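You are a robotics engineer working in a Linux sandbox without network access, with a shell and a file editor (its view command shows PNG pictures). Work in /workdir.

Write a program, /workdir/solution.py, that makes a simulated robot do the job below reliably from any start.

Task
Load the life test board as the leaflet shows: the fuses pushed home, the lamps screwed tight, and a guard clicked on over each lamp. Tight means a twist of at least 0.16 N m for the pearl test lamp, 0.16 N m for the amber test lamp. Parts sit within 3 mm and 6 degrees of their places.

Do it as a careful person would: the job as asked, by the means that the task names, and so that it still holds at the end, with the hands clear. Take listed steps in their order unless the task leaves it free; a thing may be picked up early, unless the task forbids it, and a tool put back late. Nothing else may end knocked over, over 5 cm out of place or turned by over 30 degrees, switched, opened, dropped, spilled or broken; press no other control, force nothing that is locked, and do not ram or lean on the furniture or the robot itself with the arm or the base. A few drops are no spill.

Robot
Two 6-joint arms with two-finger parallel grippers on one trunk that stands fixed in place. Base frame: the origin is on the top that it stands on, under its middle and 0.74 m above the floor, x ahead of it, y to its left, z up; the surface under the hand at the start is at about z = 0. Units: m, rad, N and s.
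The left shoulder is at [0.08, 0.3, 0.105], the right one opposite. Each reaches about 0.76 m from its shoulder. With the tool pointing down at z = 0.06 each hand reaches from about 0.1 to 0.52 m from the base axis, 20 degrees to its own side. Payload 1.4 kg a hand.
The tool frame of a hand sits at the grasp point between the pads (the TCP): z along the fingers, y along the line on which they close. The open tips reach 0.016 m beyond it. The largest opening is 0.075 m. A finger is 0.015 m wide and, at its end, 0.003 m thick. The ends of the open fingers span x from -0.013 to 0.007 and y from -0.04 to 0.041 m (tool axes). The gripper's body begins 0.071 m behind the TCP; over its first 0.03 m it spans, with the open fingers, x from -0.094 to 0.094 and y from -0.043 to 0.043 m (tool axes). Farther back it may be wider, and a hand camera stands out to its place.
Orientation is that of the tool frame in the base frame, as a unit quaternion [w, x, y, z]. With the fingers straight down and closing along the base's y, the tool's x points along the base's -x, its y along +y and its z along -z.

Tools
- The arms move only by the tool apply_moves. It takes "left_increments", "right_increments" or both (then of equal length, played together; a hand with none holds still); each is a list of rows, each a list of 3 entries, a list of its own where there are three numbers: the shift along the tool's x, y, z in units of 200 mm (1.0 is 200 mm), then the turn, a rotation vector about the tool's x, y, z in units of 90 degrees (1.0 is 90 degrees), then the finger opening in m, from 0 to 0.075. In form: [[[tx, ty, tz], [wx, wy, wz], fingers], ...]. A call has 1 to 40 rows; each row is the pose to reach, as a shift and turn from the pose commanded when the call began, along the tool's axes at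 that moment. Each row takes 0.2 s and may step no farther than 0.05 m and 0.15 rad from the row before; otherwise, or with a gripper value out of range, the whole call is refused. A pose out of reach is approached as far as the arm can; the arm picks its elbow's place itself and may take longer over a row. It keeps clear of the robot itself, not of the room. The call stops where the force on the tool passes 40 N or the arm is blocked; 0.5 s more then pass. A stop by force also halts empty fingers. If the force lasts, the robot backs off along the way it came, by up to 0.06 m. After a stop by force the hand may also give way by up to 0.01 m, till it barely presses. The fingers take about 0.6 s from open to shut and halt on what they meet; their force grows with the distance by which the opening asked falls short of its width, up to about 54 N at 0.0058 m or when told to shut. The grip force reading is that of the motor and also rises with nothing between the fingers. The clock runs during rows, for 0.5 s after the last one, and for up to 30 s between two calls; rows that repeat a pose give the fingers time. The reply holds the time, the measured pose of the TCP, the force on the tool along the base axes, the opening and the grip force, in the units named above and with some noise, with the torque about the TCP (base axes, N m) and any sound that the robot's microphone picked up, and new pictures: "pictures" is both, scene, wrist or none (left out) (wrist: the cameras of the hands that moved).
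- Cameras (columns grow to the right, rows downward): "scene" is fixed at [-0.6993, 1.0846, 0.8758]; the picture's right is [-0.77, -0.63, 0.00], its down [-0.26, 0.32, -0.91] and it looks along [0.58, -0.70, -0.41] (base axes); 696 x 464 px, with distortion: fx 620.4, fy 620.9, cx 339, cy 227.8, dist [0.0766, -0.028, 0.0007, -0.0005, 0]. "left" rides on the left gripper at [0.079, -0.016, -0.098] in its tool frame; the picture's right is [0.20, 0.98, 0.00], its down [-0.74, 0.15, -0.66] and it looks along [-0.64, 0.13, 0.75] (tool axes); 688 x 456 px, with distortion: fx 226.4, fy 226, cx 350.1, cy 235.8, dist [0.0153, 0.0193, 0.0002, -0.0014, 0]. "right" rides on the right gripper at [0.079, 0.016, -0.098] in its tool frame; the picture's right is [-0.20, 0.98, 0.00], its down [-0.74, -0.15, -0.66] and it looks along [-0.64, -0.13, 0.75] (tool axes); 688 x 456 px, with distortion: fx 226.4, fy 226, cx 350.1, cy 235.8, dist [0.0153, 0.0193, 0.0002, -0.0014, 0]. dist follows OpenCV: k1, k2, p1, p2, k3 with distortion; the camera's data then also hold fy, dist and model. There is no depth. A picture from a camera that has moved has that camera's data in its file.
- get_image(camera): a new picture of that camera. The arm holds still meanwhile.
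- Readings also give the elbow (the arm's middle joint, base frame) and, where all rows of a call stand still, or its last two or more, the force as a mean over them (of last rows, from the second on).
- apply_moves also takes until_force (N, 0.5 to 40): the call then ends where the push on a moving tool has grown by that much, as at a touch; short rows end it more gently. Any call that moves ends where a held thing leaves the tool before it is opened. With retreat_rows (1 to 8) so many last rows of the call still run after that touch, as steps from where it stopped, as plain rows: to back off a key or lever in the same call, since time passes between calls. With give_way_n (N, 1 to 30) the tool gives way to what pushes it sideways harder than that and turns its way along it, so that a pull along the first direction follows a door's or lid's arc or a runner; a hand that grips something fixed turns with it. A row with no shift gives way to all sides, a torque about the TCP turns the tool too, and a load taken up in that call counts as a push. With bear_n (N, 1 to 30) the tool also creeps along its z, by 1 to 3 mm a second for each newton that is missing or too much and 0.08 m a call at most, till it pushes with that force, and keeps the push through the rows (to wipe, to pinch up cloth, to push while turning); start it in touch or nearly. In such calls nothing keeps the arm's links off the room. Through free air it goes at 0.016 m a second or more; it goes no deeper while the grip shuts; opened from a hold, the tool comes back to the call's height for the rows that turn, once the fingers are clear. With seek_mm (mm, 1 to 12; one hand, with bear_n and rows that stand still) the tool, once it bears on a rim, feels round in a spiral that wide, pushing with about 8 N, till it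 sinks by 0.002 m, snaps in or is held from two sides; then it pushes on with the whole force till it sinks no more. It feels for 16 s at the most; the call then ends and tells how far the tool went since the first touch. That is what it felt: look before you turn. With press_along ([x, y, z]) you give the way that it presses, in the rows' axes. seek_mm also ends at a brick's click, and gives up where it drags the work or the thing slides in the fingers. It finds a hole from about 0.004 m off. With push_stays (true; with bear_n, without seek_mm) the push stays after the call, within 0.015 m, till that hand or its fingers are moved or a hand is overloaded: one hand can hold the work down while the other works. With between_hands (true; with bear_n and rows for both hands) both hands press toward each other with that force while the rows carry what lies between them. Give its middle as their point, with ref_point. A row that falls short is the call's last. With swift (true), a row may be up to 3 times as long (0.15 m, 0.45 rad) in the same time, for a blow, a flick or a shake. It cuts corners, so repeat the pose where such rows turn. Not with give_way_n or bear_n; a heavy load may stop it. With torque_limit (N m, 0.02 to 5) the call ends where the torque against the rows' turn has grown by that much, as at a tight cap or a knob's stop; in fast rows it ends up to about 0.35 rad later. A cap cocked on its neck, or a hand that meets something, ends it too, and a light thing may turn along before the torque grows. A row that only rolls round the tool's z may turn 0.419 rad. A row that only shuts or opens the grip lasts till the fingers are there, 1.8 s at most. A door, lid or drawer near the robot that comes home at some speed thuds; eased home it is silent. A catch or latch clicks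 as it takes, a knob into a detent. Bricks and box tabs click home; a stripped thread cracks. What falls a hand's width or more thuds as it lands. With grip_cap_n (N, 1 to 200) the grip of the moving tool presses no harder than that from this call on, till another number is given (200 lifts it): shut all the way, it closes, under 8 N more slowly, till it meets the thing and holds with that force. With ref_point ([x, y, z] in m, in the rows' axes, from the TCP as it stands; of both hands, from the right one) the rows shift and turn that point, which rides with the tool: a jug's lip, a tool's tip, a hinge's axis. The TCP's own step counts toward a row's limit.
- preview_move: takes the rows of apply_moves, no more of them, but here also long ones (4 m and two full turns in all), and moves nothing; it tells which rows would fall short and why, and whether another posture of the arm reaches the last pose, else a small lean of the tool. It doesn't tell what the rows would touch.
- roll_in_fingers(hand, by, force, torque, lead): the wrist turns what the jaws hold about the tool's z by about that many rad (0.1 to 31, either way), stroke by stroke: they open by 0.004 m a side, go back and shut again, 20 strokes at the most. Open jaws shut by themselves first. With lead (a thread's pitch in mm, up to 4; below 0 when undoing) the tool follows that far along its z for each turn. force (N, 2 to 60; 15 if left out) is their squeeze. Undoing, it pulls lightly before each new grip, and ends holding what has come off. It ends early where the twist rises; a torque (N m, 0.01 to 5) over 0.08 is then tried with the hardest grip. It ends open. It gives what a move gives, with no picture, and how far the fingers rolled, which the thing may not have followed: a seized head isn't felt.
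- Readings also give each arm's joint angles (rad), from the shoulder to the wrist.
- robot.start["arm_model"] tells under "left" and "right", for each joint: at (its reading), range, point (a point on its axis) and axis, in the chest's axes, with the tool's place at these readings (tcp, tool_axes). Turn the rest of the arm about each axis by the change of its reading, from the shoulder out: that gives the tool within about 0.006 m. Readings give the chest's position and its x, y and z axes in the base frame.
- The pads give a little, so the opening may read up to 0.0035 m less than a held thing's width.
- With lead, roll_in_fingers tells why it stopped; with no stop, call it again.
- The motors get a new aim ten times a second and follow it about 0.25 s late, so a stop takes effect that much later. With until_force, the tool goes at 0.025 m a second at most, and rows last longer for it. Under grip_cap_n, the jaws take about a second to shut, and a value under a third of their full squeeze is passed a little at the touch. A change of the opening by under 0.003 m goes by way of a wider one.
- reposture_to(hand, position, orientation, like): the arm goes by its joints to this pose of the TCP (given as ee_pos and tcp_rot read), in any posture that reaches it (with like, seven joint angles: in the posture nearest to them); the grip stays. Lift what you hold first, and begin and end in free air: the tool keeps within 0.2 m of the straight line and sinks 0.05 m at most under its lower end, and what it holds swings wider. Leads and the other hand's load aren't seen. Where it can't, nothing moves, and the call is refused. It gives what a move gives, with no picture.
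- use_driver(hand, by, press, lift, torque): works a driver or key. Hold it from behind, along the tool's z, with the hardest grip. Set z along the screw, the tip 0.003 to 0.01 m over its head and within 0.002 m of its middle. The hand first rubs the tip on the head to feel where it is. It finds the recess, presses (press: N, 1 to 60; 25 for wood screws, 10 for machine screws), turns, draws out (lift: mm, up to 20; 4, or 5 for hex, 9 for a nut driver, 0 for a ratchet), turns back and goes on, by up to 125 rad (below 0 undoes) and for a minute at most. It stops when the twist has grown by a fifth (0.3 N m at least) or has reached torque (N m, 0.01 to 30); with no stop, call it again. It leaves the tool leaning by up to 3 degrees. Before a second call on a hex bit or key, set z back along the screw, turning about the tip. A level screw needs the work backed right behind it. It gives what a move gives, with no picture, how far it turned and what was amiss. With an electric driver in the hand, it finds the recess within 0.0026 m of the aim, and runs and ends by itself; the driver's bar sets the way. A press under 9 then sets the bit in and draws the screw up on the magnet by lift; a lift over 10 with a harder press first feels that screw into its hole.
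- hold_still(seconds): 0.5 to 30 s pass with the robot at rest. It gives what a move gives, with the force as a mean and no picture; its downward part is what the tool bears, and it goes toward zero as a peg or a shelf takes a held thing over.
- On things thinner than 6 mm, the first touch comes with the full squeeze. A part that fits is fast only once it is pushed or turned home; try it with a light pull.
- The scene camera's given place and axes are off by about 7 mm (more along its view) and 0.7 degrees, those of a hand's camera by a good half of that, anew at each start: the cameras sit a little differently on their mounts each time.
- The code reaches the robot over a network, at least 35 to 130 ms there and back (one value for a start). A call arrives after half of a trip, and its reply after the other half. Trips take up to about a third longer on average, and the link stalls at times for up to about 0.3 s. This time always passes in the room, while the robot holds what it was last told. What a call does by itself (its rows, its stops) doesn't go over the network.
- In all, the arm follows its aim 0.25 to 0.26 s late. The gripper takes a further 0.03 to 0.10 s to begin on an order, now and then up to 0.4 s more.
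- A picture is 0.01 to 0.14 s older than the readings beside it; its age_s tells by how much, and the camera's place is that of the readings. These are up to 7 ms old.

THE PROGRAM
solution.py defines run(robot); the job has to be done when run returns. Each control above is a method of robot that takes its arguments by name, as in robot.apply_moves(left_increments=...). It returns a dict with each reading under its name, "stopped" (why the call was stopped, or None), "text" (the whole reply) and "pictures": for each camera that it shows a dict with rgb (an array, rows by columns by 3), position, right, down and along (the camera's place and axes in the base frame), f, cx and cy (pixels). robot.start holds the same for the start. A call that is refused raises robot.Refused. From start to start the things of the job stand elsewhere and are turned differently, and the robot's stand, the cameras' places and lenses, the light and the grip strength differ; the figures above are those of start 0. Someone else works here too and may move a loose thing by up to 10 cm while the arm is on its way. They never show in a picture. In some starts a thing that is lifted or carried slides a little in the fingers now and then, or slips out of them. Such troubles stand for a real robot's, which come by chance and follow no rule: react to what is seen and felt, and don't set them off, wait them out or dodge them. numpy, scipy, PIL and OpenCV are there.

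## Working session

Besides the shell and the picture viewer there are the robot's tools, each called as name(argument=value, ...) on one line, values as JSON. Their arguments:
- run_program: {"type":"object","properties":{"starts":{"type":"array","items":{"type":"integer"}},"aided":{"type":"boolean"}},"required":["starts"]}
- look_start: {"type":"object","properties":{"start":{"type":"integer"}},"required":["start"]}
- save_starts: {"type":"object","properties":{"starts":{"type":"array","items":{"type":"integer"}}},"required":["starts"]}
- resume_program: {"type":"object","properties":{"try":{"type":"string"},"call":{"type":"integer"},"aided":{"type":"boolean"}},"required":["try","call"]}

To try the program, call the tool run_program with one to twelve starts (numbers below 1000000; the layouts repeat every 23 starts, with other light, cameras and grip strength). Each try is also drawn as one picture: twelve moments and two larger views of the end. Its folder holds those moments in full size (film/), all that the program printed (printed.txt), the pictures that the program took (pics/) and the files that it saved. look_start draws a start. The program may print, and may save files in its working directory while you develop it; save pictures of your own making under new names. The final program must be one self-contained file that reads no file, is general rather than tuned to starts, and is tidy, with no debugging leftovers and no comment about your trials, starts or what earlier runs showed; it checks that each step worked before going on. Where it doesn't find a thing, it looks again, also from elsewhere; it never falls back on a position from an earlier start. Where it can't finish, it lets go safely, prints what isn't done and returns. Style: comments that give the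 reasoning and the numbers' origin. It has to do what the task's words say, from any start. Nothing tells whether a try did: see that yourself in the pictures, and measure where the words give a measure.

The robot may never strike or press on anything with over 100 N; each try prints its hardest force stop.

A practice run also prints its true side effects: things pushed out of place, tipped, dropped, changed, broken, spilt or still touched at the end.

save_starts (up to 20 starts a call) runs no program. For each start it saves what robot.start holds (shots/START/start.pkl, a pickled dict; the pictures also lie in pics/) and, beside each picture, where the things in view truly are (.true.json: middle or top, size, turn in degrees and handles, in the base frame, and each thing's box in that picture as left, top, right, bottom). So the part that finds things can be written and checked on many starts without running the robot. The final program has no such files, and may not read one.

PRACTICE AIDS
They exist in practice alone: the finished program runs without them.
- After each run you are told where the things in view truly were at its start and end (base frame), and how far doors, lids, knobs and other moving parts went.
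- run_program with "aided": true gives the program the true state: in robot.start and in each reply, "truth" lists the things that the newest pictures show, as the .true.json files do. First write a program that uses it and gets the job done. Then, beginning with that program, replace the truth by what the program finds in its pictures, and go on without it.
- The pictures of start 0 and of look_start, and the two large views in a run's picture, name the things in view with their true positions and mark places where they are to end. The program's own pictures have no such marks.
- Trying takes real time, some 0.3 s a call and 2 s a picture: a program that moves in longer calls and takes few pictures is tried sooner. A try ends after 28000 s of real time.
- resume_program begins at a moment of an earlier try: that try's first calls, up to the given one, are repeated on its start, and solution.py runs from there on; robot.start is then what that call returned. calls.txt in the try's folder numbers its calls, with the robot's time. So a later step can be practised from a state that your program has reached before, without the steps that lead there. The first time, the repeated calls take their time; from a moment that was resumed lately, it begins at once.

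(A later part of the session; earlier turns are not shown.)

```bash
cd /workdir && ls -la . src dev runs | head -80 && cat src/a_geom.py src/b_cam.py
```

```text
.:
total 84
drwxr-xr-x 10 agent agent  4096 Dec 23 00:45 .
drwxr-xr-x 22 root  root   4096 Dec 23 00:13 ..
drwxr-xr-x  2 agent agent  4096 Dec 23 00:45 __pycache__
drwxr-xr-x  2 agent agent  4096 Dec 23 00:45 dev
-rw-r--r--  1 agent agent   786 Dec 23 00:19 mont.py
drwxr-xr-x  2 agent agent  4096 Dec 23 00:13 pics
drwxr-xr-x 11 agent agent  4096 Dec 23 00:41 runs
drwxr-xr-x 66 agent agent  4096 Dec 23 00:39 shots
-rw-r--r--  1 agent agent 37326 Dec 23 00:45 solution.py
drwxr-xr-x  2 agent agent  4096 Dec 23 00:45 src
drwxr-xr-x  3 agent agent  4096 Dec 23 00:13 start0
drwxr-xr-x  2 agent agent  4096 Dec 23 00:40 tmp

dev:
total 80
drwxr-xr-x  2 agent agent 4096 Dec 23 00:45 .
drwxr-xr-x 10 agent agent 4096 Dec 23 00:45 ..
-rw-r--r--  1 agent agent 3108 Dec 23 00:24 ba_board.py
-rw-r--r--  1 agent agent 5122 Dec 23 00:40 ba_fing.py
-rw-r--r--  1 agent agent 1833 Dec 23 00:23 cam0.py
-rw-r--r--  1 agent agent 1904 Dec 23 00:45 dbg.py
-rw-r--r--  1 agent agent 1095 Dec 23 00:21 e1.py
-rw-r--r--  1 agent agent  918 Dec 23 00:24 e2.py
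-rw-r--r--  1 agent agent  653 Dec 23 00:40 e3.py
-rw-r--r--  1 agent agent 2178 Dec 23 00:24 fit0.py
-rw-r--r--  1 agent agent 2130 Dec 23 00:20 kin0.py
-rw-r--r--  1 agent agent 1765 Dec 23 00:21 lib0.py
-rwxr-xr-x  1 agent agent  133 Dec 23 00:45 mk.sh
-rw-r--r--  1 agent agent 1231 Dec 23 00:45 rec.py
-rw-r--r--  1 agent agent  759 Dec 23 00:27 t1.py
-rw-r--r--  1 agent agent 2574 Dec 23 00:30 t2.py
-rw-r--r--  1 agent agent  468 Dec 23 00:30 t3.py
-rw-r--r--  1 agent agent 2399 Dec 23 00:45 x1.py
-rw-r--r--  1 agent agent 2588 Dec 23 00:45 x_common.py

runs:
total 44
drwxr-xr-x 11 agent agent 4096 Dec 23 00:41 .
drwxr-xr-x 10 agent agent 4096 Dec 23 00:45 ..
drwxr-xr-x  3 agent agent 4096 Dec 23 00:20 003_start3
drwxr-xr-x  4 agent agent 4096 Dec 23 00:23 004_start1
drwxr-xr-x  4 agent agent 4096 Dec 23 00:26 005_start1
drwxr-xr-x  4 agent agent 4096 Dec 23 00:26 005_start11
drwxr-xr-x  4 agent agent 4096 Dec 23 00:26 005_start2
drwxr-xr-x  4 agent agent 4096 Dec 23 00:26 005_start4
drwxr-xr-x  4 agent agent 4096 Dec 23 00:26 005_start5
drwxr-xr-x  4 agent agent 4096 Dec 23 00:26 005_start9
drwxr-xr-x  4 agent agent 4096 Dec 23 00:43 008_start1

src:
total 44
drwxr-xr-x  2 agent agent  4096 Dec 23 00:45 .
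drwxr-xr-x 10 agent agent  4096 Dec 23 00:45 ..
-rw-r--r--  1 agent agent  1897 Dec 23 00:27 a_geom.py
-rw-r--r--  1 agent agent  7906 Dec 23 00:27 b_cam.py
-rw-r--r--  1 agent agent  5493 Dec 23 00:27 c_board.py
-rw-r--r--  1 agent agent 15812 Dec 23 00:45 e_arm.py
import cv2
import numpy as np
from scipy.ndimage import gaussian_filter1d
from scipy.spatial.transform import Rotation

# ---------------------------------------------------------------- geometry
# A pose is a 4 x 4 matrix. Lengths are in m and angles in rad.

DEG = np.pi / 180
UP = np.array([0.0, 0.0, 1.0])
HANDS = ("left", "right")


def rot(vector):
    return cv2.Rodrigues(np.asarray(vector, float))[0]


def rot_z(angle):
    return rot([0, 0, angle])


def rotvec(matrix):
    return Rotation.from_matrix(matrix[:3, :3]).as_rotvec()


def pose(rotation=None, position=None):
    T = np.eye(4)
    if rotation is not None:
        T[:3, :3] = rotation[:3, :3]
    if position is not None:
        T[:3, 3] = position
    return T


def shift(x, y, z):
    return pose(None, [x, y, z])


def twist(x):
    """Pose from three shifts and a rotation vector."""
    return pose(rot(x[3:6]), x[:3])


def inv(T):
    return pose(T[:3, :3].T, -T[:3, :3].T @ T[:3, 3])


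def apply(T, points):
    return np.asarray(points, float) @ T[:3, :3].T + T[:3, 3]


def unit(v):
    return v / (np.linalg.norm(v, axis=-1, keepdims=True) + 1e-12)


def wrap(angle):
    return (angle + np.pi) % (2 * np.pi) - np.pi


def yaw_of(T):
    """Turn about the vertical, read from the y axis: it is level in parts and tool alike."""
    return np.arctan2(-T[0, 1], T[1, 1])


def nearest_rotation(matrix):
    u, _, vt = np.linalg.svd(matrix)
    return u @ vt


def difference(A, B):
    """Shift and rotation vector that lead from pose B to pose A, in their common frame."""
    return np.r_[A[:3, 3] - B[:3, 3], rotvec(A[:3, :3] @ B[:3, :3].T)]


def moved(T, d):
    """The inverse of difference."""
    return pose(rot(d[3:]) @ T[:3, :3], T[:3, 3] + d[:3])


def jacobian(function, x, step=1e-6):
    y = function(x)
    return y, np.stack([(function(x + step * e) - y) / step for e in np.eye(len(x))], -1)


# ---------------------------------------------------------------- pictures
# Things are measured by laying the edges of a model over a picture. An edge point is a row of
# twelve numbers: its place, its tangent, the direction that leads out across it, and the mix of
# R, G and B that falls in that direction.

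BRIGHT = np.array([0.33, 0.34, 0.33])
DARK = -BRIGHT
REDDISH = np.array([1.0, -1.0, 0.0])
BLUISH = np.array([0.0, -1.0, 1.0])


class Picture:
    def __init__(self, data):
        self.rgb = np.asarray(data["rgb"], np.float32)
        self.height, self.width = self.rgb.shape[:2]
        self.focal = np.array([data["f"], data.get("fy", data["f"])], float)
        self.centre = np.array([data["cx"], data["cy"]], float)
        self.dist = np.array(data.get("dist", np.zeros(5)), float)
        axes = np.c_[data["right"], data["down"], data["along"]]
        self.read = pose(nearest_rotation(axes), data["position"])   # by the motors
        self.pose = self.read                                        # best estimate
        self.hidden = np.zeros((self.height, self.width), np.uint8)  # covered by the gripper

    def pixels(self, points):
        """Pixels of points given in the camera's frame."""
        z = np.maximum(points[..., 2], 1e-3)
        x, y = points[..., 0] / z, points[..., 1] / z
        x, y = np.clip(x, -9, 9), np.clip(y, -9, 9)
        r2 = np.minimum(x * x + y * y, 6)    # the lens formula holds only near the picture
        k1, k2, p1, p2, k3 = self.dist
        gain = 1 + r2 * (k1 + r2 * (k2 + r2 * k3))
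        u = x * gain + 2 * p1 * x * y + p2 * (r2 + 2 * x * x)
        v = y * gain + p1 * (r2 + 2 * y * y) + 2 * p2 * x * y
        return np.stack([u, v], -1) * self.focal + self.centre

    def project(self, points):
        return self.pixels(apply(inv(self.pose), points))

    def on_level(self, pixels, z):
        """Where the rays through these pixels meet the level z."""
        K = np.array([[self.focal[0], 0, self.centre[0]], [0, self.focal[1], self.centre[1]], [0, 0, 1]])
        pixels = np.asarray(pixels, float).reshape(-1, 1, 2)
        flat = cv2.undistortPointsIter(pixels, K, self.dist, None, None, (3, 30, 1e-6))[:, 0]
        rays = np.c_[flat, np.ones(len(flat))] @ self.pose[:3, :3].T
        return self.pose[:3, 3] + rays * ((z - self.pose[2, 3]) / np.minimum(rays[:, 2], -1e-3))[:, None]

    def free(self, pixels, hidden=None):
        """Which pixels are in the picture and not covered."""
        hidden = self.hidden if hidden is None else hidden
        u, v = pixels[..., 0], pixels[..., 1]
        inside = (u > 3) & (u < self.width - 4) & (v > 3) & (v < self.height - 4)
        rows = np.clip(v + 0.5, 0, self.height - 1).astype(int)
        columns = np.clip(u + 0.5, 0, self.width - 1).astype(int)
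        return inside & (hidden[rows, columns] == 0)

    def sample(self, pixels, image=None):
        image = self.rgb if image is None else image
        grid = np.asarray(pixels, np.float32)
        if grid.ndim == 2:
            return self.sample(grid[None], image)[0]
        return cv2.remap(image, grid[..., 0], grid[..., 1], cv2.INTER_LINEAR,
                         borderMode=cv2.BORDER_REPLICATE)

    def cover(self, mask, points, margin=3):
        """Mark the outline of a convex body (points in the camera's frame) in a mask."""
        points = points[points[:, 2] > 0.01]
        if len(points) > 2:
            hull = cv2.convexHull(np.round(self.pixels(points)).astype(np.int32))
            cv2.fillConvexPoly(mask, hull, 1)
            if margin:
                cv2.polylines(mask, [hull], True, 1, 2 * margin)


def line_edge(a, b, outward, colour, count, trim=0.12):
    a, b = np.asarray(a, float), np.asarray(b, float)
    t = np.linspace(trim, 1 - trim, count)[:, None]
    return np.c_[a + t * (b - a), np.tile(np.r_[unit(b - a), outward, colour], (count, 1))]


def arc_edge(centre, radius, colour, count, middle=0.0, half=np.pi):
    """Points of a level circle within half of the bearing middle."""
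    a = middle + half * (2 * (np.arange(count) + 0.5) / count - 1)
    out = np.c_[np.cos(a), np.sin(a), 0 * a]
    return np.c_[np.asarray(centre) + radius * out, np.cross(UP, out), out, np.tile(colour, (count, 1))]


def find_edges(picture, edges, T, reach, hidden):
    """Search across each model edge (T: model to camera) for the step in colour that it makes.

    Gives which points are in view, which of them were found, where, and the edges' normals.
    """
    points = apply(T, edges[:, :3])
    at = picture.pixels(points)
    along = unit(picture.pixels(points + 1e-4 * edges[:, 3:6] @ T[:3, :3].T) - at)
    out = picture.pixels(points + 1e-4 * edges[:, 6:9] @ T[:3, :3].T) - at
    normal = np.c_[along[:, 1], -along[:, 0]]
    normal *= np.sign((normal * out).sum(1))[:, None]
    steps = np.arange(-reach - 2, reach + 2.01, 0.5)
    line = at[:, None] + steps[None, :, None] * normal[:, None]
    profile = sum(picture.sample(line + k * along[:, None]) for k in (-0.8, 0, 0.8)) / 3
    fall = -2 * gaussian_filter1d((profile * edges[:, None, 9:12]).sum(2), 1.4, axis=1, order=1)
    inner = fall[:, 1:-1]
    peak = (inner >= fall[:, :-2]) & (inner > fall[:, 2:]) & (np.abs(steps[1:-1]) <= reach)
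    # Steps under 3 grey levels a pixel are grain; of the others, near and strong ones win.
    score = np.sqrt(np.where(peak & (inner > 3), inner, 0)) * np.exp(-0.5 * (steps[1:-1] / reach) ** 2)
    i, j = np.arange(len(edges)), score.argmax(1) + 1
    a, b, c = fall[i, j - 1], fall[i, j], fall[i, j + 1]
    offset = steps[j] + np.clip(0.25 * (a - c) / np.minimum(a - 2 * b + c, -1e-6), -0.5, 0.5)
    visible = (points[:, 2] > 0.02) & picture.free(at, hidden)
    return visible, visible & (score.max(1) > 0), at + offset[:, None] * normal, normal


class Fit:
    """Fits the parameters x of a model's pose, place(x) in the camera's frame, to a picture.

    edges_of(eye) gives the model's edges as seen from that point of its own frame. spread is
    how far x is expected to lie from zero: standard deviations or a covariance matrix.
    """

    def __init__(self, picture, edges_of, place, spread, reaches=(8, 5, 3, 2), start=None, hidden=None):
        spread = np.asarray(spread, float)
        prior = np.diag(spread ** -2.0) if spread.ndim == 1 else np.linalg.inv(spread)
        x = np.zeros(len(spread)) if start is None else np.array(start, float)
        information = prior
        for reach in reaches:
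            edges = edges_of(inv(place(x))[:3, 3])
            _, found, at, normal = find_edges(picture, edges, place(x), reach, hidden)
            points, at, normal = edges[found, :3], at[found], normal[found]
            if len(points) < 4:
                break
            miss, J = jacobian(lambda v: ((picture.pixels(apply(place(v), points)) - at) * normal).sum(1), x)
            step = np.zeros(len(x))
            for width in np.array([1.0, 0.6, 0.4, 0.3, 0.25]) * reach:
                # Blur and glare move an edge by some 0.7 px; strays count less and less.
                weight = 1 / (1 + ((miss + J @ step) / width) ** 2) ** 2 / 0.7 ** 2
                information = J.T @ (J * weight[:, None]) + prior
                step = -np.linalg.solve(information, J.T @ (weight * miss) + prior @ x)
            x = x + step
        self.x, self.pose, self.covariance = x, place(x), np.linalg.inv(information)
        self.information = information - prior
        self.edges = edges_of(inv(self.pose)[:3, 3])
        self.visible, found, at, normal = find_edges(picture, self.edges, self.pose, 2, hidden)
        miss = ((picture.pixels(apply(self.pose, self.edges[:, :3])) - at) * normal).sum(1)
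        self.matched = found & (np.abs(miss) < 0.9)
        self.count = int(self.matched.sum())
        self.share = self.count / max(int(self.visible.sum()), 1)
        self.score = self.count * self.share - 0.5 * x @ prior @ x
```

```bash
cd /workdir && cat src/c_board.py src/e_arm.py
```

```text
# ---------------------------------------------------------------- the board
# Its frame lies on the bench under its middle, x from the fuse bases to the lamp holders and
# y towards station 1. The sizes are measured in hand camera pictures taken from many sides.

BOARD_HALF = (0.065, 0.210)
BOARD_TOP = 0.022
STATION_Y = (0.16, 0.08, 0.0, -0.08, -0.16)
BASE_X, BASE_HALF, BASE_TOP = -0.036, 0.018, BOARD_TOP + 0.014     # fuse bases
PIN_Y, HOLE_RADIUS = 0.0095, 0.0026
HOLDER_X, HOLDER_RADIUS, HOLDER_TOP = 0.024, 0.0192, BOARD_TOP + 0.0273   # lamp holders
BORE_RADIUS, BORE_TOP = 0.0142, BOARD_TOP + 0.024
FLANGE_RADIUS, FLANGE_TOP = 0.0257, BOARD_TOP + 0.005


def board_edges(eye, fused=(), lamped=(), guarded=()):
    """The board's edges, without those that the parts at the named stations cover."""
    edges = []
    w, l = BOARD_HALF
    for s in (1, -1):
        for a, b, out, count in (([s * w, -l], [s * w, l], [s, 0, 0], 40),
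                                 ([-w, s * l], [w, s * l], [0, s, 0], 14)):
            # The brown top meets either the green mat or the board's own shaded side.
            facing = np.dot(eye[:2] - a, out[:2])
            if facing < 0 or facing > 0.04:
                colour = REDDISH if facing < 0 else np.array([0.9, -0.3, 0.0])
                edges.append(line_edge(a + [BOARD_TOP], b + [BOARD_TOP], out, colour, count, 0.03))
    for station, y in enumerate(STATION_Y):
        top = np.array([BASE_X, y, BASE_TOP])
        for out in np.array([[1, 0, 0], [-1, 0, 0], [0, 1, 0], [0, -1, 0]]):
            middle, side = top + BASE_HALF * out, BASE_HALF * np.array([-out[1], out[0], 0])
            edges.append(line_edge(middle - side, middle + side, out, BRIGHT, 6))
        if station not in fused:
            edges += [arc_edge(top + [0, s * PIN_Y, 0], HOLE_RADIUS, DARK, 8) for s in (1, -1)]
        away = np.arctan2(y - eye[1], HOLDER_X - eye[0])
        if station not in guarded:
            edges.append(arc_edge([HOLDER_X, y, HOLDER_TOP], HOLDER_RADIUS, BRIGHT, 24))
            edges.append(arc_edge([HOLDER_X, y, FLANGE_TOP], FLANGE_RADIUS, BRIGHT, 12, away + np.pi, 1.7))
        if station not in lamped:
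            edges.append(arc_edge([HOLDER_X, y, BORE_TOP], BORE_RADIUS, [0, 0, -1], 12, away, 1.5))
    return np.vstack(edges)


def top_view(picture, z, cell):
    """The picture laid on the level z of the bench within reach: places, colours, which are seen."""
    x, y = np.meshgrid(np.arange(0.0, 0.62, cell), np.arange(-0.8, 0.85, cell), indexing="ij")
    places = np.stack([x, y, np.full_like(x, z)], -1)
    local = apply(inv(picture.pose), places)
    pixels = picture.pixels(local)
    return places, picture.sample(pixels), picture.free(pixels) & (local[..., 2] > 0.02)


def peaks(score, count, radius):
    """The highest cells of a map, at least radius cells apart."""
    score, found = score.copy(), []
    for _ in range(count):
        i, j = np.unravel_index(score.argmax(), score.shape)
        found.append((float(score[i, j]), i, j))
        cv2.circle(score, (int(j), int(i)), radius, -1e9, -1)
    return found


def board_guesses(picture, cell=0.004):
    """Likely board poses: a brown slab on green with two rows of pale spots."""
    places, rgb, seen = top_view(picture, BOARD_TOP + 0.006, cell)
    red, green, blue = np.moveaxis(rgb, -1, 0)
    mat = seen & (green > 1.15 * red + 5)
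    brown = seen & (red > 1.10 * green + 3) & (red < 2.1 * green) & (blue > 0.55 * green)
    pale = seen & ~mat & ~brown & (green > 120)
    u, v = np.meshgrid(*[np.arange(-n, n + 1) * cell for n in (40, 64)], indexing="ij")
    guesses = []
    for yaw in np.arange(-24, 25, 4) * DEG:
        x, y = u * np.cos(yaw) + v * np.sin(yaw), v * np.cos(yaw) - u * np.sin(yaw)
        beyond = np.maximum(np.abs(x) - BOARD_HALF[0], np.abs(y) - BOARD_HALF[1])
        aside = np.abs(y[..., None] - STATION_Y).min(-1)
        base = (aside < BASE_HALF) & (np.abs(x - BASE_X) < BASE_HALF)
        holder = np.hypot(aside, x - HOLDER_X) < FLANGE_RADIUS
        slab, border = (beyond < 0) * 1.0, ((beyond > 0) & (beyond < 0.02)) * 1.0
        bare = slab * ~(base | holder)
        kernels = ((brown, bare - 1.5 * base - holder - border), (mat, 0.5 * border - slab),
                   (pale, base + 0.5 * holder - 0.5 * bare))
        score = sum(cv2.filter2D(kind.astype(np.float32), -1, kernel, borderType=cv2.BORDER_CONSTANT)
                    for kind, kernel in kernels)
        guesses += [(value, places[i, j], yaw) for value, i, j in peaks(score, 3, 10)]
    kept = []
    for value, place, yaw in sorted(guesses, key=lambda g: -g[0]):
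        if value > 250 and all(np.linalg.norm(place[:2] - T[:2, 3]) > 0.04 for T in kept):
            kept.append(pose(rot_z(yaw), [place[0], place[1], 0]))
    return kept[:3]


def find_board(picture):
    """Best fit of the board in a picture whose pose is known only roughly, or None."""
    fits = []
    for guess in board_guesses(picture):
        centre = inv(picture.pose) @ guess
        # The hand may lean by some degrees from its reading, so several leans are tried.
        for lean in ((0, 0), (4, 0), (-4, 0), (0, 4), (0, -4)):
            fits.append(Fit(picture, board_edges, lambda x: centre @ twist(x), [0.02] * 3 + [0.1] * 3,
                            (12, 10, 8, 6, 4, 3, 2), start=np.r_[0, 0, 0, np.array(lean) * DEG, 0]))
            if fits[-1].share > 0.85:
                break
    return max(fits, key=lambda f: f.score, default=None)


# ---------------------------------------------------------------- the arms

JOINTS = [0, 1, 3, 4, 5, 6]          # the third of the seven readings is no joint
DOWN = np.diag([-1.0, 1.0, -1.0])    # fingers straight down, closing along y
WIDE_OPEN = 0.075

# The hand cameras as built, in the tool frame, and how far (in their own axes) they may sit off.
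MOUNT = {"left": pose(rot([-0.6006, -0.4866, 1.3032]), [0.0785, -0.0162, -0.0983]),
         "right": pose(rot([-0.5158, -0.6308, 1.6894]), [0.0785, 0.0162, -0.0983])}
MOUNT_SPREAD = np.array([0.0025, 0.0025, 0.0045, 0.0045, 0.0045, 0.0045])

# Outlines of the right hand's fingers as its camera sees them, measured in pictures at several
# openings; the left hand is its mirror image. Each is: the finger's side, the way out along y,
# and corners in mm in the tool frame, y counted from the pad.
FINGER_OUTLINES = (
    (-1, -1, [[6.4, -2.8, 12.3], [6.5, -7.0, -12.1], [6.6, -15.3, -32.1], [6.4, -22.5, -49.0],
              [1.8, -27.5, -65.0]]),
    (1, 1, [[6.1, 3.5, 13.6], [6.4, 7.9, -12.2], [6.5, 19.4, -39.8], [6.3, 25.6, -54.3],
            [6.2, 25.6, -60.2]]),
    (-1, 1, [[5.0, 0.0, 15.4], [-4.4, 0.3, 15.2], [-17.8, 0.2, 0.9], [-47.7, -1.7, -32.9]]),
    (1, -1, [[5.0, 0.7, 16.0], [-4.6, 0.5, 15.6], [-17.3, 0.5, 1.1], [-58.8, 3.3, -44.8]]))
FINGER_TIPS = {-1: [6.0, -1.0, 15.3], 1: [6.4, 1.3, 14.5]}
# A finger as a convex body (mm, y outward from the pad): a wedge that flares away from the camera.
FINGER_BODY = np.array([[6.5, 0, 16], [6.5, 3, 16], [-5, 0, 16], [-5, 3, 16], [-18, 0, 1], [6.5, 26, -54],
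                        [6.5, 26, -71], [6.5, 0, -71], [-82, 0, -71], [-82, 15, -71]]) / 1000

# Friction lets each joint come to rest about this far behind its aim (rad, from small test steps).
SLACK = np.array([0.009, 0.014, 0.014, 0.010, 0.012, 0.015])


def finger_edges(hand, opening):
    edges = []
    for side, out, corners in FINGER_OUTLINES:
        # A pad's far edge shows only while the camera looks onto that pad.
        if out != side and (opening < 0.01 or opening / 2 - side * MOUNT["right"][1, 3] < 0.008):
            continue
        corners = np.array(corners) / 1000 + [0, side * opening / 2, 0]
        edges += [line_edge(a, b, [0, out, 0], DARK, 5, 0.15) for a, b in zip(corners, corners[1:])]
    for side, tip in FINGER_TIPS.items():
        place = np.array(tip) / 1000 + [0, side * opening / 2, 0]
        edges.append(np.tile(np.r_[place, 0, 1, 0, 0.7, 0, 0.7, DARK], (3, 1)))
    edges = np.vstack(edges)
    if hand == "left":
        edges[:, [1, 4, 7]] *= -1
    return edges


def lean(azimuth, angle):
    """The turn that swings hanging fingers out towards an azimuth."""
    return rot(angle * np.array([np.sin(azimuth), -np.cos(azimuth), 0]))


class Chain:
    """Kinematics of one arm, from the robot's own model of it."""

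    def __init__(self, start, hand):
        model = start["arm_model"][hand]
        chest = pose(nearest_rotation(np.array(start["chest axes"]).T), start["chest position"])
        self.at = np.array(model["at"])[JOINTS]
        self.low, self.high = np.array(model["range"])[JOINTS].T
        self.points = apply(chest, np.array(model["point"])[JOINTS])
        self.axes = unit(np.array(model["axis"])[JOINTS]) @ chest[:3, :3].T
        self.tool = chest @ pose(nearest_rotation(np.array(model["tool_axes"]).T), model["tcp"])

    def frames(self, q):
        """The tool's pose, and a point on each joint's axis and that axis."""
        R, p = np.eye(3), np.zeros(3)
        points, axes = np.empty((6, 3)), np.empty((6, 3))
        for i in range(6):
            points[i], axes[i] = R @ self.points[i] + p, R @ self.axes[i]
            R = R @ rot(self.axes[i] * (q[i] - self.at[i]))
            p = points[i] - R @ self.points[i]
        return pose(R, p) @ self.tool, points, axes

    def forward(self, q):
        return self.frames(q)[0]

    def rates(self, q, point=None):
        """How a point of the tool (the TCP unless given) shifts, and the tool turns, with each joint."""
        T, points, axes = self.frames(q)
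        return np.vstack([np.cross(axes, (T[:3, 3] if point is None else apply(T, point)) - points).T, axes.T])

    def solve(self, goal, q, forward=None):
        """Joint angles near q that give a pose, whatever the joints' ranges; None if out of reach."""
        forward = forward or self.forward
        weight = np.array([1, 1, 1, 0.2, 0.2, 0.2])
        for _ in range(25):
            error = weight * difference(goal, forward(q))
            if np.abs(error).max() < 2e-5:
                return q
            J = weight[:, None] * self.rates(q)
            step = np.linalg.solve(J.T @ J + 1e-5 * np.eye(6), J.T @ error)
            q = q + step * min(1, 0.5 / np.abs(step).max())
        return None

    def margin(self, q):
        """How far the joints are from the ends of their ranges."""
        return -1.0 if q is None else min((q - self.low).min(), (self.high - q).min())


class Calibration:
    """Kalman filter for where tool and camera truly are, given the motors' readings.

    The state holds, six numbers each: the joints' zero errors, their play, the error of the arm's
    base, that of the camera's mount, and a rest that holds only nearby (flex and load).
    Poses count in the frame in which the board was first seen, hence the wide spread of the base.
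    """

    ZERO, PLAY, BASE, CAMERA, LOCAL = (slice(6 * i, 6 * i + 6) for i in range(5))
    LOCAL_SPREAD = np.array([0.0008] * 3 + [0.003] * 3)

    def __init__(self, chain, hand):
        self.chain, self.hand = chain, hand
        self.x = np.zeros(30)
        self.covariance = np.diag(np.r_[0.02, 0.02, 0.03, 0.04, 0.04, 0.05, [0.004] * 6,
                                        0.012, 0.012, 0.005, 0.012, 0.012, 0.03,
                                        MOUNT_SPREAD, self.LOCAL_SPREAD] ** 2)

    def tool(self, q, heading=0.0, x=None):
        """heading: the way in which each joint turned last, from -1 to 1."""
        x = self.x if x is None else x
        foot = self.chain.points[0]
        T = self.chain.forward(q + x[self.ZERO] + x[self.PLAY] * heading)
        R = rot(x[self.BASE][3:])
        return moved(pose(R, foot - R @ foot + x[self.BASE][:3]) @ T, x[self.LOCAL])

    def mount(self, x=None):
        return MOUNT[self.hand] @ twist((self.x if x is None else x)[self.CAMERA])

    def forget_local(self, turned):
        """The local rest fades as the joints turn on (rad)."""
        keep = np.ones(30)
        keep[self.LOCAL] = fade = np.exp(-0.05 - turned / 0.5)
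        self.x = self.x * keep
        self.covariance = self.covariance * np.outer(keep, keep)
        self.covariance[self.LOCAL, self.LOCAL] += np.diag((1 - fade ** 2) * self.LOCAL_SPREAD ** 2)

    def learn(self, place, fit_with):
        """Update from a model whose pose in the camera's frame is place(state).

        fit_with(place, spread) fits that model and gives the fit, or None if it is no good.
        """
        expected = place(self.x)
        _, H = jacobian(lambda x: difference(place(x), expected), self.x)
        fit = fit_with(lambda d: moved(expected, d), 4 * H @ self.covariance @ H.T)
        if fit is None:
            return None
        # The errors of neighbouring edge points go together, so a fit counts as 40 points at most.
        information = fit.information * min(1, 40 / fit.count)
        prior, x = np.linalg.inv(self.covariance), self.x
        for _ in range(2):
            d, H = jacobian(lambda v: difference(place(v), expected), x)
            covariance = np.linalg.inv(prior + H.T @ information @ H)
            x = x + covariance @ (H.T @ information @ (fit.x - d) - prior @ (x - self.x))
        self.x, self.covariance = x, (covariance + covariance.T) / 2
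        return fit


class OutOfReach(Exception):
    pass


class Arm:
    """Moves one hand to true poses and takes its pictures."""

    def __init__(self, robot, hand, readings):
        self.robot, self.hand, self.readings = robot, hand, readings
        self.side = 1 if hand == "left" else -1
        self.chain = Chain(readings, hand)
        self.foot = self.chain.points[0]
        self.calibration = Calibration(self.chain, hand)
        self.q = self.read_joints()
        self.aim = self.q.copy()         # what the motors are told, as far as it is known
        self.heading = np.zeros(6)
        self.fingers = self.opening      # the opening asked for

    # -- readings

    def read_joints(self):
        """Joint angles that give the tool's reading, which is finer than their own."""
        w, x, y, z = self.readings[self.hand + "_tcp_rot"]
        read = pose(Rotation.from_quat([x, y, z, w]).as_matrix(), self.readings[self.hand + "_ee_pos"])
        coarse = np.array(self.readings[self.hand + "_joint angles"], float)[JOINTS]
        fine = self.chain.solve(read, coarse)
        return coarse if fine is None else fine

    @property
    def opening(self):
        return self.readings[self.hand + "_grip_width"]

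    @property
    def force(self):
        return np.array(self.readings[self.hand + "_ft_force"], float)

    @property
    def tool(self):
        return self.calibration.tool(self.q, self.heading)

    def azimuth(self, point):
        return np.arctan2(point[1] - self.foot[1], point[0] - self.foot[0])

    def call(self, control, **arguments):
        reply = getattr(self.robot, control)(**arguments)
        self.readings.update(reply)
        q = self.read_joints()
        self.heading = np.clip(self.heading + (q - self.q) / 0.006, -1, 1)
        self.calibration.forget_local(np.abs(q - self.q).max())
        self.q = q
        return reply

    def picture(self):
        picture = Picture(self.robot.get_image(camera=self.hand)["pictures"][self.hand])
        picture.pose = self.tool @ self.calibration.mount()
        self.mask_gripper(picture)
        return picture

    def mask_gripper(self, picture):
        view = inv(self.calibration.mount())
        picture.hidden[:] = 0
        for side in (1, -1):
            finger = (FINGER_BODY + [0, self.opening / 2, 0]) * [1, side, 1]
            picture.cover(picture.hidden, apply(view, finger))
        body = [[x, y, z] for x in (-0.09, 0.008) for y in (-0.07, 0.07) for z in (-0.062, -0.11)]
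        picture.cover(picture.hidden, apply(view, body))

    # -- reach

    def joints_for(self, goal, near=None):
        """Joint angles that truly bring the tool to a pose, or None."""
        if near is None:
            # Start from the usual posture, turned to the goal and rolled as the goal is.
            azimuth = self.azimuth(goal[:3, 3])
            roll = wrap(yaw_of(goal) - azimuth) * np.sign(self.chain.axes[5, 2])
            near = np.array([azimuth * self.chain.axes[0, 2], 0.2, 1.5, 1.3, np.pi / 2, roll])
        return self.chain.solve(goal, near, self.calibration.tool)

    # -- moves

    def send(self, aims, fingers=None, **options):
        """Play joint aims as rows; fingers is one opening or one for each row."""
        openings = np.broadcast_to(self.fingers if fingers is None else fingers, len(aims))
        for first in range(0, len(aims), 40):
            origin = inv(self.chain.forward(self.aim))
            rows = []
            for aim, opening in zip(aims[first:first + 40], openings[first:]):
                aim = np.clip(aim, self.chain.low + 0.002, self.chain.high - 0.002)
                step = origin @ self.chain.forward(aim)
                rows.append([(step[:3, 3] / 0.2).tolist(), (rotvec(step) / (np.pi / 2)).tolist(),
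                             float(np.clip(opening, 0, WIDE_OPEN))])
            reply = self.call("apply_moves", **{self.hand + "_increments": rows}, **options)
            self.aim, self.fingers = aim, rows[-1][2]
            if reply["stopped"]:
                self.aim = self.q.copy()
                break
        return reply

    def follow(self, path, pace=0.04, rest=1, fingers=None):
        """Run through joint angles in free air, at most pace (m) a row, leading each joint by its slack."""
        aims, q, lead, start = [], self.q, np.clip(self.aim - self.q, -SLACK, SLACK), self.q
        run = np.zeros(6)      # how far each joint has turned since it last reversed
        for goal in path:
            run = np.where((goal - q) * run < 0, 0, run) + goal - q
            lead = np.clip(lead + 8 * (goal - q), -SLACK, SLACK)
            aims += self.divide(aims[-1] if aims else self.aim, goal + lead, pace)
            q = goal
        reply = self.send(aims + aims[-1:] * rest, fingers)
        # A joint that has run on for a while lags by its slack: that keeps the aim known.
        known = (np.abs(run) > 0.04) & (np.abs(self.q - start) > 0.03)
        if not reply["stopped"]:
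            self.aim = np.where(known, self.aim + 0.6 * (self.q + lead - self.aim), self.aim)
        return reply

    def divide(self, a, b, pace):
        """Steps from joint angles a to b that keep within a row's limits (0.05 m, 0.15 rad)."""
        speed = np.array([self.chain.rates(q) @ (b - a) for q in (a, (a + b) / 2, b)])
        count = max(np.linalg.norm(speed[:, :3], axis=1).max() / pace,
                    np.linalg.norm(speed[:, 3:], axis=1).max() / 0.135)
        count = max(1, int(np.ceil(count)))
        return [a + (b - a) * (i + 1) / count for i in range(count)]

    def line_to(self, goal, start=None, q=None):
        """Joint angles along a straight line of the tool."""
        start, q = (self.tool, self.q) if start is None else (start, q)
        d = difference(goal, start)
        count = max(1, int(np.ceil(max(np.linalg.norm(d[:3]) / 0.02, np.linalg.norm(d[3:]) / 0.12))))
        path = []
        for i in range(count):
            q = self.joints_for(moved(start, d * (i + 1) / count), q)
            if q is None:
                raise OutOfReach
            path.append(q)
        return path

    def move(self, goal, **options):
        return self.follow(self.line_to(goal), **options)

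    def settle(self, goal, tolerance=0.0007, point=(0, 0, 0), tries=6):
        """Nudge the joints till a point of the tool is where it would be at the goal.

        A joint that has to reverse ends less surely than one that goes on, and one that stays
        put adds no error at all. So the set of joints with the least expected error is moved.
        """
        weight = np.array([1, 1, 0.5, 0.03, 0.03, 0.03])    # a degree counts as half a millimetre
        sets = [np.array([i >> j & 1 for j in range(6)], bool) for i in range(1, 64)]
        for attempt in range(tries + 1):
            error = weight * difference(goal @ shift(*point), self.tool @ shift(*point))
            if np.linalg.norm(error) < tolerance or attempt == tries:
                return np.linalg.norm(error)
            J = weight[:, None] * self.chain.rates(self.q, point)
            lead, best = self.aim - self.q, None
            for used in sets:
                step = np.zeros(6)
                step[used] = np.linalg.lstsq(J[:, used], error, rcond=None)[0]
                step = np.clip(self.q + step, self.chain.low + SLACK, self.chain.high - SLACK) - self.q
                doubt = used * (np.where(step * self.heading > 0, 0.0015, 0.003) + 0.15 * np.abs(step))
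                cost = ((error - J @ step) ** 2).sum() + ((J * doubt) ** 2).sum()
                if best is None or cost < best[0]:
                    best = cost, used, step
            _, used, step = best
            ahead = np.sign(step) * np.clip(np.sign(step) * lead, 0.85 * SLACK, 2.5 * SLACK)
            aims = self.divide(self.aim, self.q + np.where(used, step + ahead, 0.8 * lead), 0.02)
            self.send(aims + aims[-1:] * 3)

    def grip(self, opening, **options):
        return self.send([self.aim] * 2, opening, **options)
```

```bash
cd /workdir && cat dev/mk.sh dev/rec.py dev/x_common.py dev/x1.py dev/dbg.py
```

```text
#!/bin/bash
cd /workdir; cat src/[a-y]_*.py dev/x_common.py dev/$1 dev/rec.py > solution.py; python3 -m py_compile solution.py; date

import pickle as _pk, time as _tm, traceback as _tb
_LOG=[]; _TXT=open('trace.txt','w'); _NOTES=[]
np.set_printoptions(precision=2,suppress=True,linewidth=220)
def note(*a):
    print('[%d %.0fs]'%(len(_LOG)-1,_T[0]),*a,file=_TXT,flush=True)
def keep(name,obj): _NOTES.append((len(_LOG)-1,name,obj))
_T=[0]
class _Rec:
    def __init__(s,r): s._r=r; s.start=r.start; s.Refused=r.Refused; _LOG.append(('start',{},_small(r.start)))
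    def __getattr__(s,n):
        def f(**kw):
            r=getattr(s._r,n)(**kw); _LOG.append((n,kw,_small(r))); _T[0]=r.get('time_s',_T[0])
            ex={k:v for k,v in r.items() if not k.startswith(('left_','right_','chest','left joints allow','right joints allow')) and k not in('text','time_s','pictures','truth','taken') and v is not None}
            if ex: note('   <%s>'%n,ex)
            return r
        return f
def _small(r):
    r=dict(r)
    if r.get('pictures'): r['pictures']={c:{**p,'rgb':cv2.imencode('.png',np.asarray(p['rgb'],np.uint8))[1]} for c,p in r['pictures'].items()}
    return r
_run=run
def run(robot):
    try: _run(_Rec(robot))
    except Exception: note(_tb.format_exc()); print(_tb.format_exc()[-600:])
    finally: _pk.dump((_LOG,_NOTES),open('log2.pkl','wb'))
def fmt(T): return '%s %s'%((T[:3,3]*1e3).round(1),(rotvec(T)/DEG).round(1))
def toolpose(p,yaw=0,tilt=0,az=None): return pose(lean((yaw if az is None else az)*DEG,tilt*DEG)@rot_z(yaw*DEG)@DOWN,p)
class X:
    def __init__(s,robot,Y):
        s.robot=robot; s.readings=dict(robot.start); s.arms={h:Arm(robot,h,s.readings) for h in HANDS}; s.B=shift(.3,Y,0); s.first={h:True for h in HANDS}
        s.truth=robot.start.get('truth')
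    def look(s,arm,tag=''):
        p=arm.picture(); c=arm.calibration
        if arm.opening>0.07 :
            def ff(place,spread):
                fs=[Fit(p,lambda e:finger_edges(arm.hand,arm.opening),place,spread,(12,8,5,3,2) if s.first[arm.hand] else (3,2),hidden=p.hidden*0,start=np.r_[d,0,0,0]) for d in (np.vstack([np.zeros(3),np.eye(3)*.004,-np.eye(3)*.004]) if s.first[arm.hand] else [np.zeros(3)])]
                f=max(fs,key=lambda f:f.score); return f if f.share>.6 else None
            c.learn(lambda x:inv(c.mount(x)),ff); arm.mask_gripper(p); p.pose=arm.tool@c.mount()
        def fb(place,spread):
            st=None
            if s.first[arm.hand]:
                f=find_board(p)
                if f is None: return None
                st=difference(f.pose,place(np.zeros(6)))
            f=Fit(p,board_edges,place,spread,(8,5,3,2),start=st); return f if f.share>.6 and f.count>30 else None
        T0=arm.tool
        f=c.learn(lambda x:inv(c.tool(arm.q,arm.heading,x)@c.mount(x))@s.B,fb)
        if f: s.first[arm.hand]=False
        p.pose=arm.tool@c.mount(); d=difference(arm.tool,T0)
        note('look',tag,f and (f.count,round(f.share,2)),d[:3]*1e3,d[3:]/DEG)
        keep('look',dict(tag=tag,hand=arm.hand,pose=p.pose,tool=arm.tool,opening=arm.opening,truth=_LOG[-1][2].get('truth')))
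        return p
    def go(s,arm,T,settle=False,**kw):
        arm.move(T,**kw); d=difference(arm.tool,T); note('go',T[:3,3]*1e3,'err',d[:3]*1e3,d[3:]/DEG,'F',arm.force)
        if settle:
            for i in range(7):
                e=arm.settle(T,tries=1); d=difference(arm.tool,T); note('   settle',d[:3]*1e3,d[3:]/DEG,(arm.aim-arm.q)*1e3)
                if e<0.0007: break
    def state(s,arm,tag,name=None):
        T=arm.tool; t=''
        if name:
            tr=[t for t in (_LOG[-1][2].get('truth') or []) if name in t['name'] and 'hold' not in t['name']]
            if tr: t=min(tr,key=lambda t:np.linalg.norm(np.array(t['centre'])[:2]-T[:2,3])); t=(t['centre'],t['yaw'],t['tilt'])
        note(tag,fmt(T@pose(DOWN)),'F',arm.force,s.readings[arm.hand+'_torque'],'grip',arm.opening,s.readings[arm.hand+'_gripper_force'],t)
def run(robot):
    x=X(robot,-0.1); a=x.arms['right']
    x.go(a,toolpose([.36,-.28,.18],0,12))
    x.go(a,toolpose([.25,-.12,.18],0,10,45)); x.look(a)
    x.go(a,toolpose([.24,-.14,.12],60)); x.look(a)
    for f,yaw,st,op in (([0.146,-0.106],0,2,0.042),([0.159,-0.201],90,3,0.03)):
        x.go(a,toolpose(f+[.075],8+yaw),fingers=op); x.look(a,'fuse')
        x.go(a,toolpose(f+[.062],8+yaw),True); x.look(a,'fuse')
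        x.go(a,toolpose(f+[.039],8+yaw),True,pace=0.01); x.look(a,'fuse')
        a.grip(0); x.state(a,'gripped','fuse'); x.look(a,'fuse')
        x.go(a,toolpose(f+[.085],8+yaw),pace=0.01); x.look(a,'held fuse'); x.state(a,'lifted','fuse')
        t=[.3+BASE_X,-.1+STATION_Y[st]]
        x.go(a,toolpose(t+[.085],yaw)); x.look(a,'held fuse')
        x.go(a,toolpose(t+[.074],yaw),True); x.look(a,'held fuse'); x.state(a,'over','fuse')
        for z in (.070,.066,.062,.058,.054,.05,.045,.04,.035,.03):
            a.send(a.divide(a.aim,a.joints_for(toolpose(t+[z],yaw),a.q),0.02)); x.state(a,'push %.3f'%z,'fuse')
        x.look(a,'pushed')
        a.send(a.divide(a.aim,a.q,0.02)); x.state(a,'relaxed','fuse')
        a.send([a.aim]*15,bear_n=20); x.state(a,'bear','fuse'); a.aim=a.q.copy()
        a.grip(op); x.state(a,'open','fuse')
        x.go(a,toolpose(t+[.1],yaw),pace=0.01); x.look(a,'done'); x.state(a,'done','fuse')
    for l,st in (([.251,-.403],4),):
        x.go(a,toolpose([.25,-.25,.14],0),fingers=.075); 
        x.go(a,toolpose(l+[.14],0)); x.look(a,'lamp')
        x.go(a,toolpose(l+[.11],0),True); x.look(a,'lamp')
        x.go(a,toolpose(l+[.0685],0),True,pace=.015,fingers=.065); x.look(a,'lamp')
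        a.grip(0,grip_cap_n=20); x.state(a,'gripped','lamp')
        x.go(a,toolpose(l+[.11],0),pace=0.01); x.look(a,'held lamp'); x.state(a,'lifted','lamp')
        x.go(a,toolpose([.24,-.3,.135],0)); x.look(a,'held lamp')
        t=[.3+HOLDER_X,-.1+STATION_Y[st]]
        x.go(a,toolpose(t+[.13],0)); x.look(a,'held lamp')
        x.go(a,toolpose(t+[.118],0),True); x.look(a,'held lamp'); x.state(a,'over','lamp')
        for z in (.112,.106,.10,.095,.09,.085):
            a.send(a.divide(a.aim,a.joints_for(toolpose(t+[z],0),a.q),0.02)); x.state(a,'push %.3f'%z,'lamp')
        x.look(a,'pushed')
        for i in range(3):
            a.call('roll_in_fingers',hand=a.hand,by=8,force=20,torque=0.2,lead=3.6); x.look(a,'rolled'); x.state(a,'rolled','lamp')
import glob,pickle,time,sys,json,os
for _f in sorted(glob.glob('/workdir/src/[a-y]_*.py')): exec(compile(open(_f).read(),_f,'exec'))
np.set_printoptions(precision=4,suppress=True,linewidth=220)
def save(f,im): cv2.imwrite('/workdir/tmp/'+f,np.ascontiguousarray(np.clip(im,0,255).astype(np.uint8)[...,::-1]))
def views(run,h):
    L=pickle.load(open('/workdir/runs/'+run+'/log.pkl','rb')); out=[]; last={}
    for n,(name,kw,r,cmd) in enumerate(L):
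        last={**last,**r}
        if h in (r.get('pictures') or {}):
            c=Picture(r['pictures'][h]); c.r=last; c.n=n; c.q=np.array(last[h+'_joint angles'])[[0,1,3,4,5,6]]; c.cmd=cmd[h]; c.opening=last[h+'_grip_width']
            c.tool=pose(Rotation.from_quat(last[h+'_tcp_rot'],scalar_first=True).as_matrix(),last[h+'_ee_pos']); out.append(c)
    return out
def big(p,S=2): return cv2.resize(p.rgb,None,fx=S,fy=S,interpolation=cv2.INTER_CUBIC).clip(0,255).astype(np.uint8)
def dots(im,px,S=2,col=(255,0,255),r=16):
    for p in px:
        if np.abs(p).max()<3000: cv2.circle(im,tuple(np.round(((p+.5)*S-.5)*16).astype(int).tolist()),r,col,-1,cv2.LINE_AA,4)
    return im
def drawfit(p,f,S=2,im=None):
    if im is None: im=big(p,S)
    px=p.pixels(apply(f.pose,f.edges[:,:3]))
    dots(im,px[f.matched],S,(255,0,255)); dots(im,px[f.visible&~f.matched],S,(255,255,0)); return im
def grid(ims,cols):
    h=max(i.shape[0] for i in ims);w=max(i.shape[1] for i in ims); M=np.zeros(((len(ims)+cols-1)//cols*h,cols*w,3),np.uint8)
    for k,i in enumerate(ims): M[k//cols*h:k//cols*h+i.shape[0],k%cols*w:k%cols*w+i.shape[1]]=i
    return M
def load(run):
    run=sorted(glob.glob('/workdir/runs/'+run))[-1]
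    return pickle.load(open(run+'/log2.pkl','rb'))
def pic(L,n,cam=None):
    ps=L[n][2]['pictures']; p=ps[cam] if cam else list(ps.values())[0]
    return Picture({**p,'rgb':cv2.imdecode(p['rgb'],1)})
def note(*a): print(*a)
def keep(*a): pass
```

```bash
cd /workdir && sed -i 's/\[-0.6006, -0.4866, 1.3032\]/[-0.6012, -0.4864, 1.3032]/; s/\[-0.5158, -0.6308, 1.6894\]/[-0.5165, -0.6306, 1.6895]/' src/e_arm.py && dev/mk.sh x1.py
```

```text
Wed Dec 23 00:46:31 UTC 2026
```

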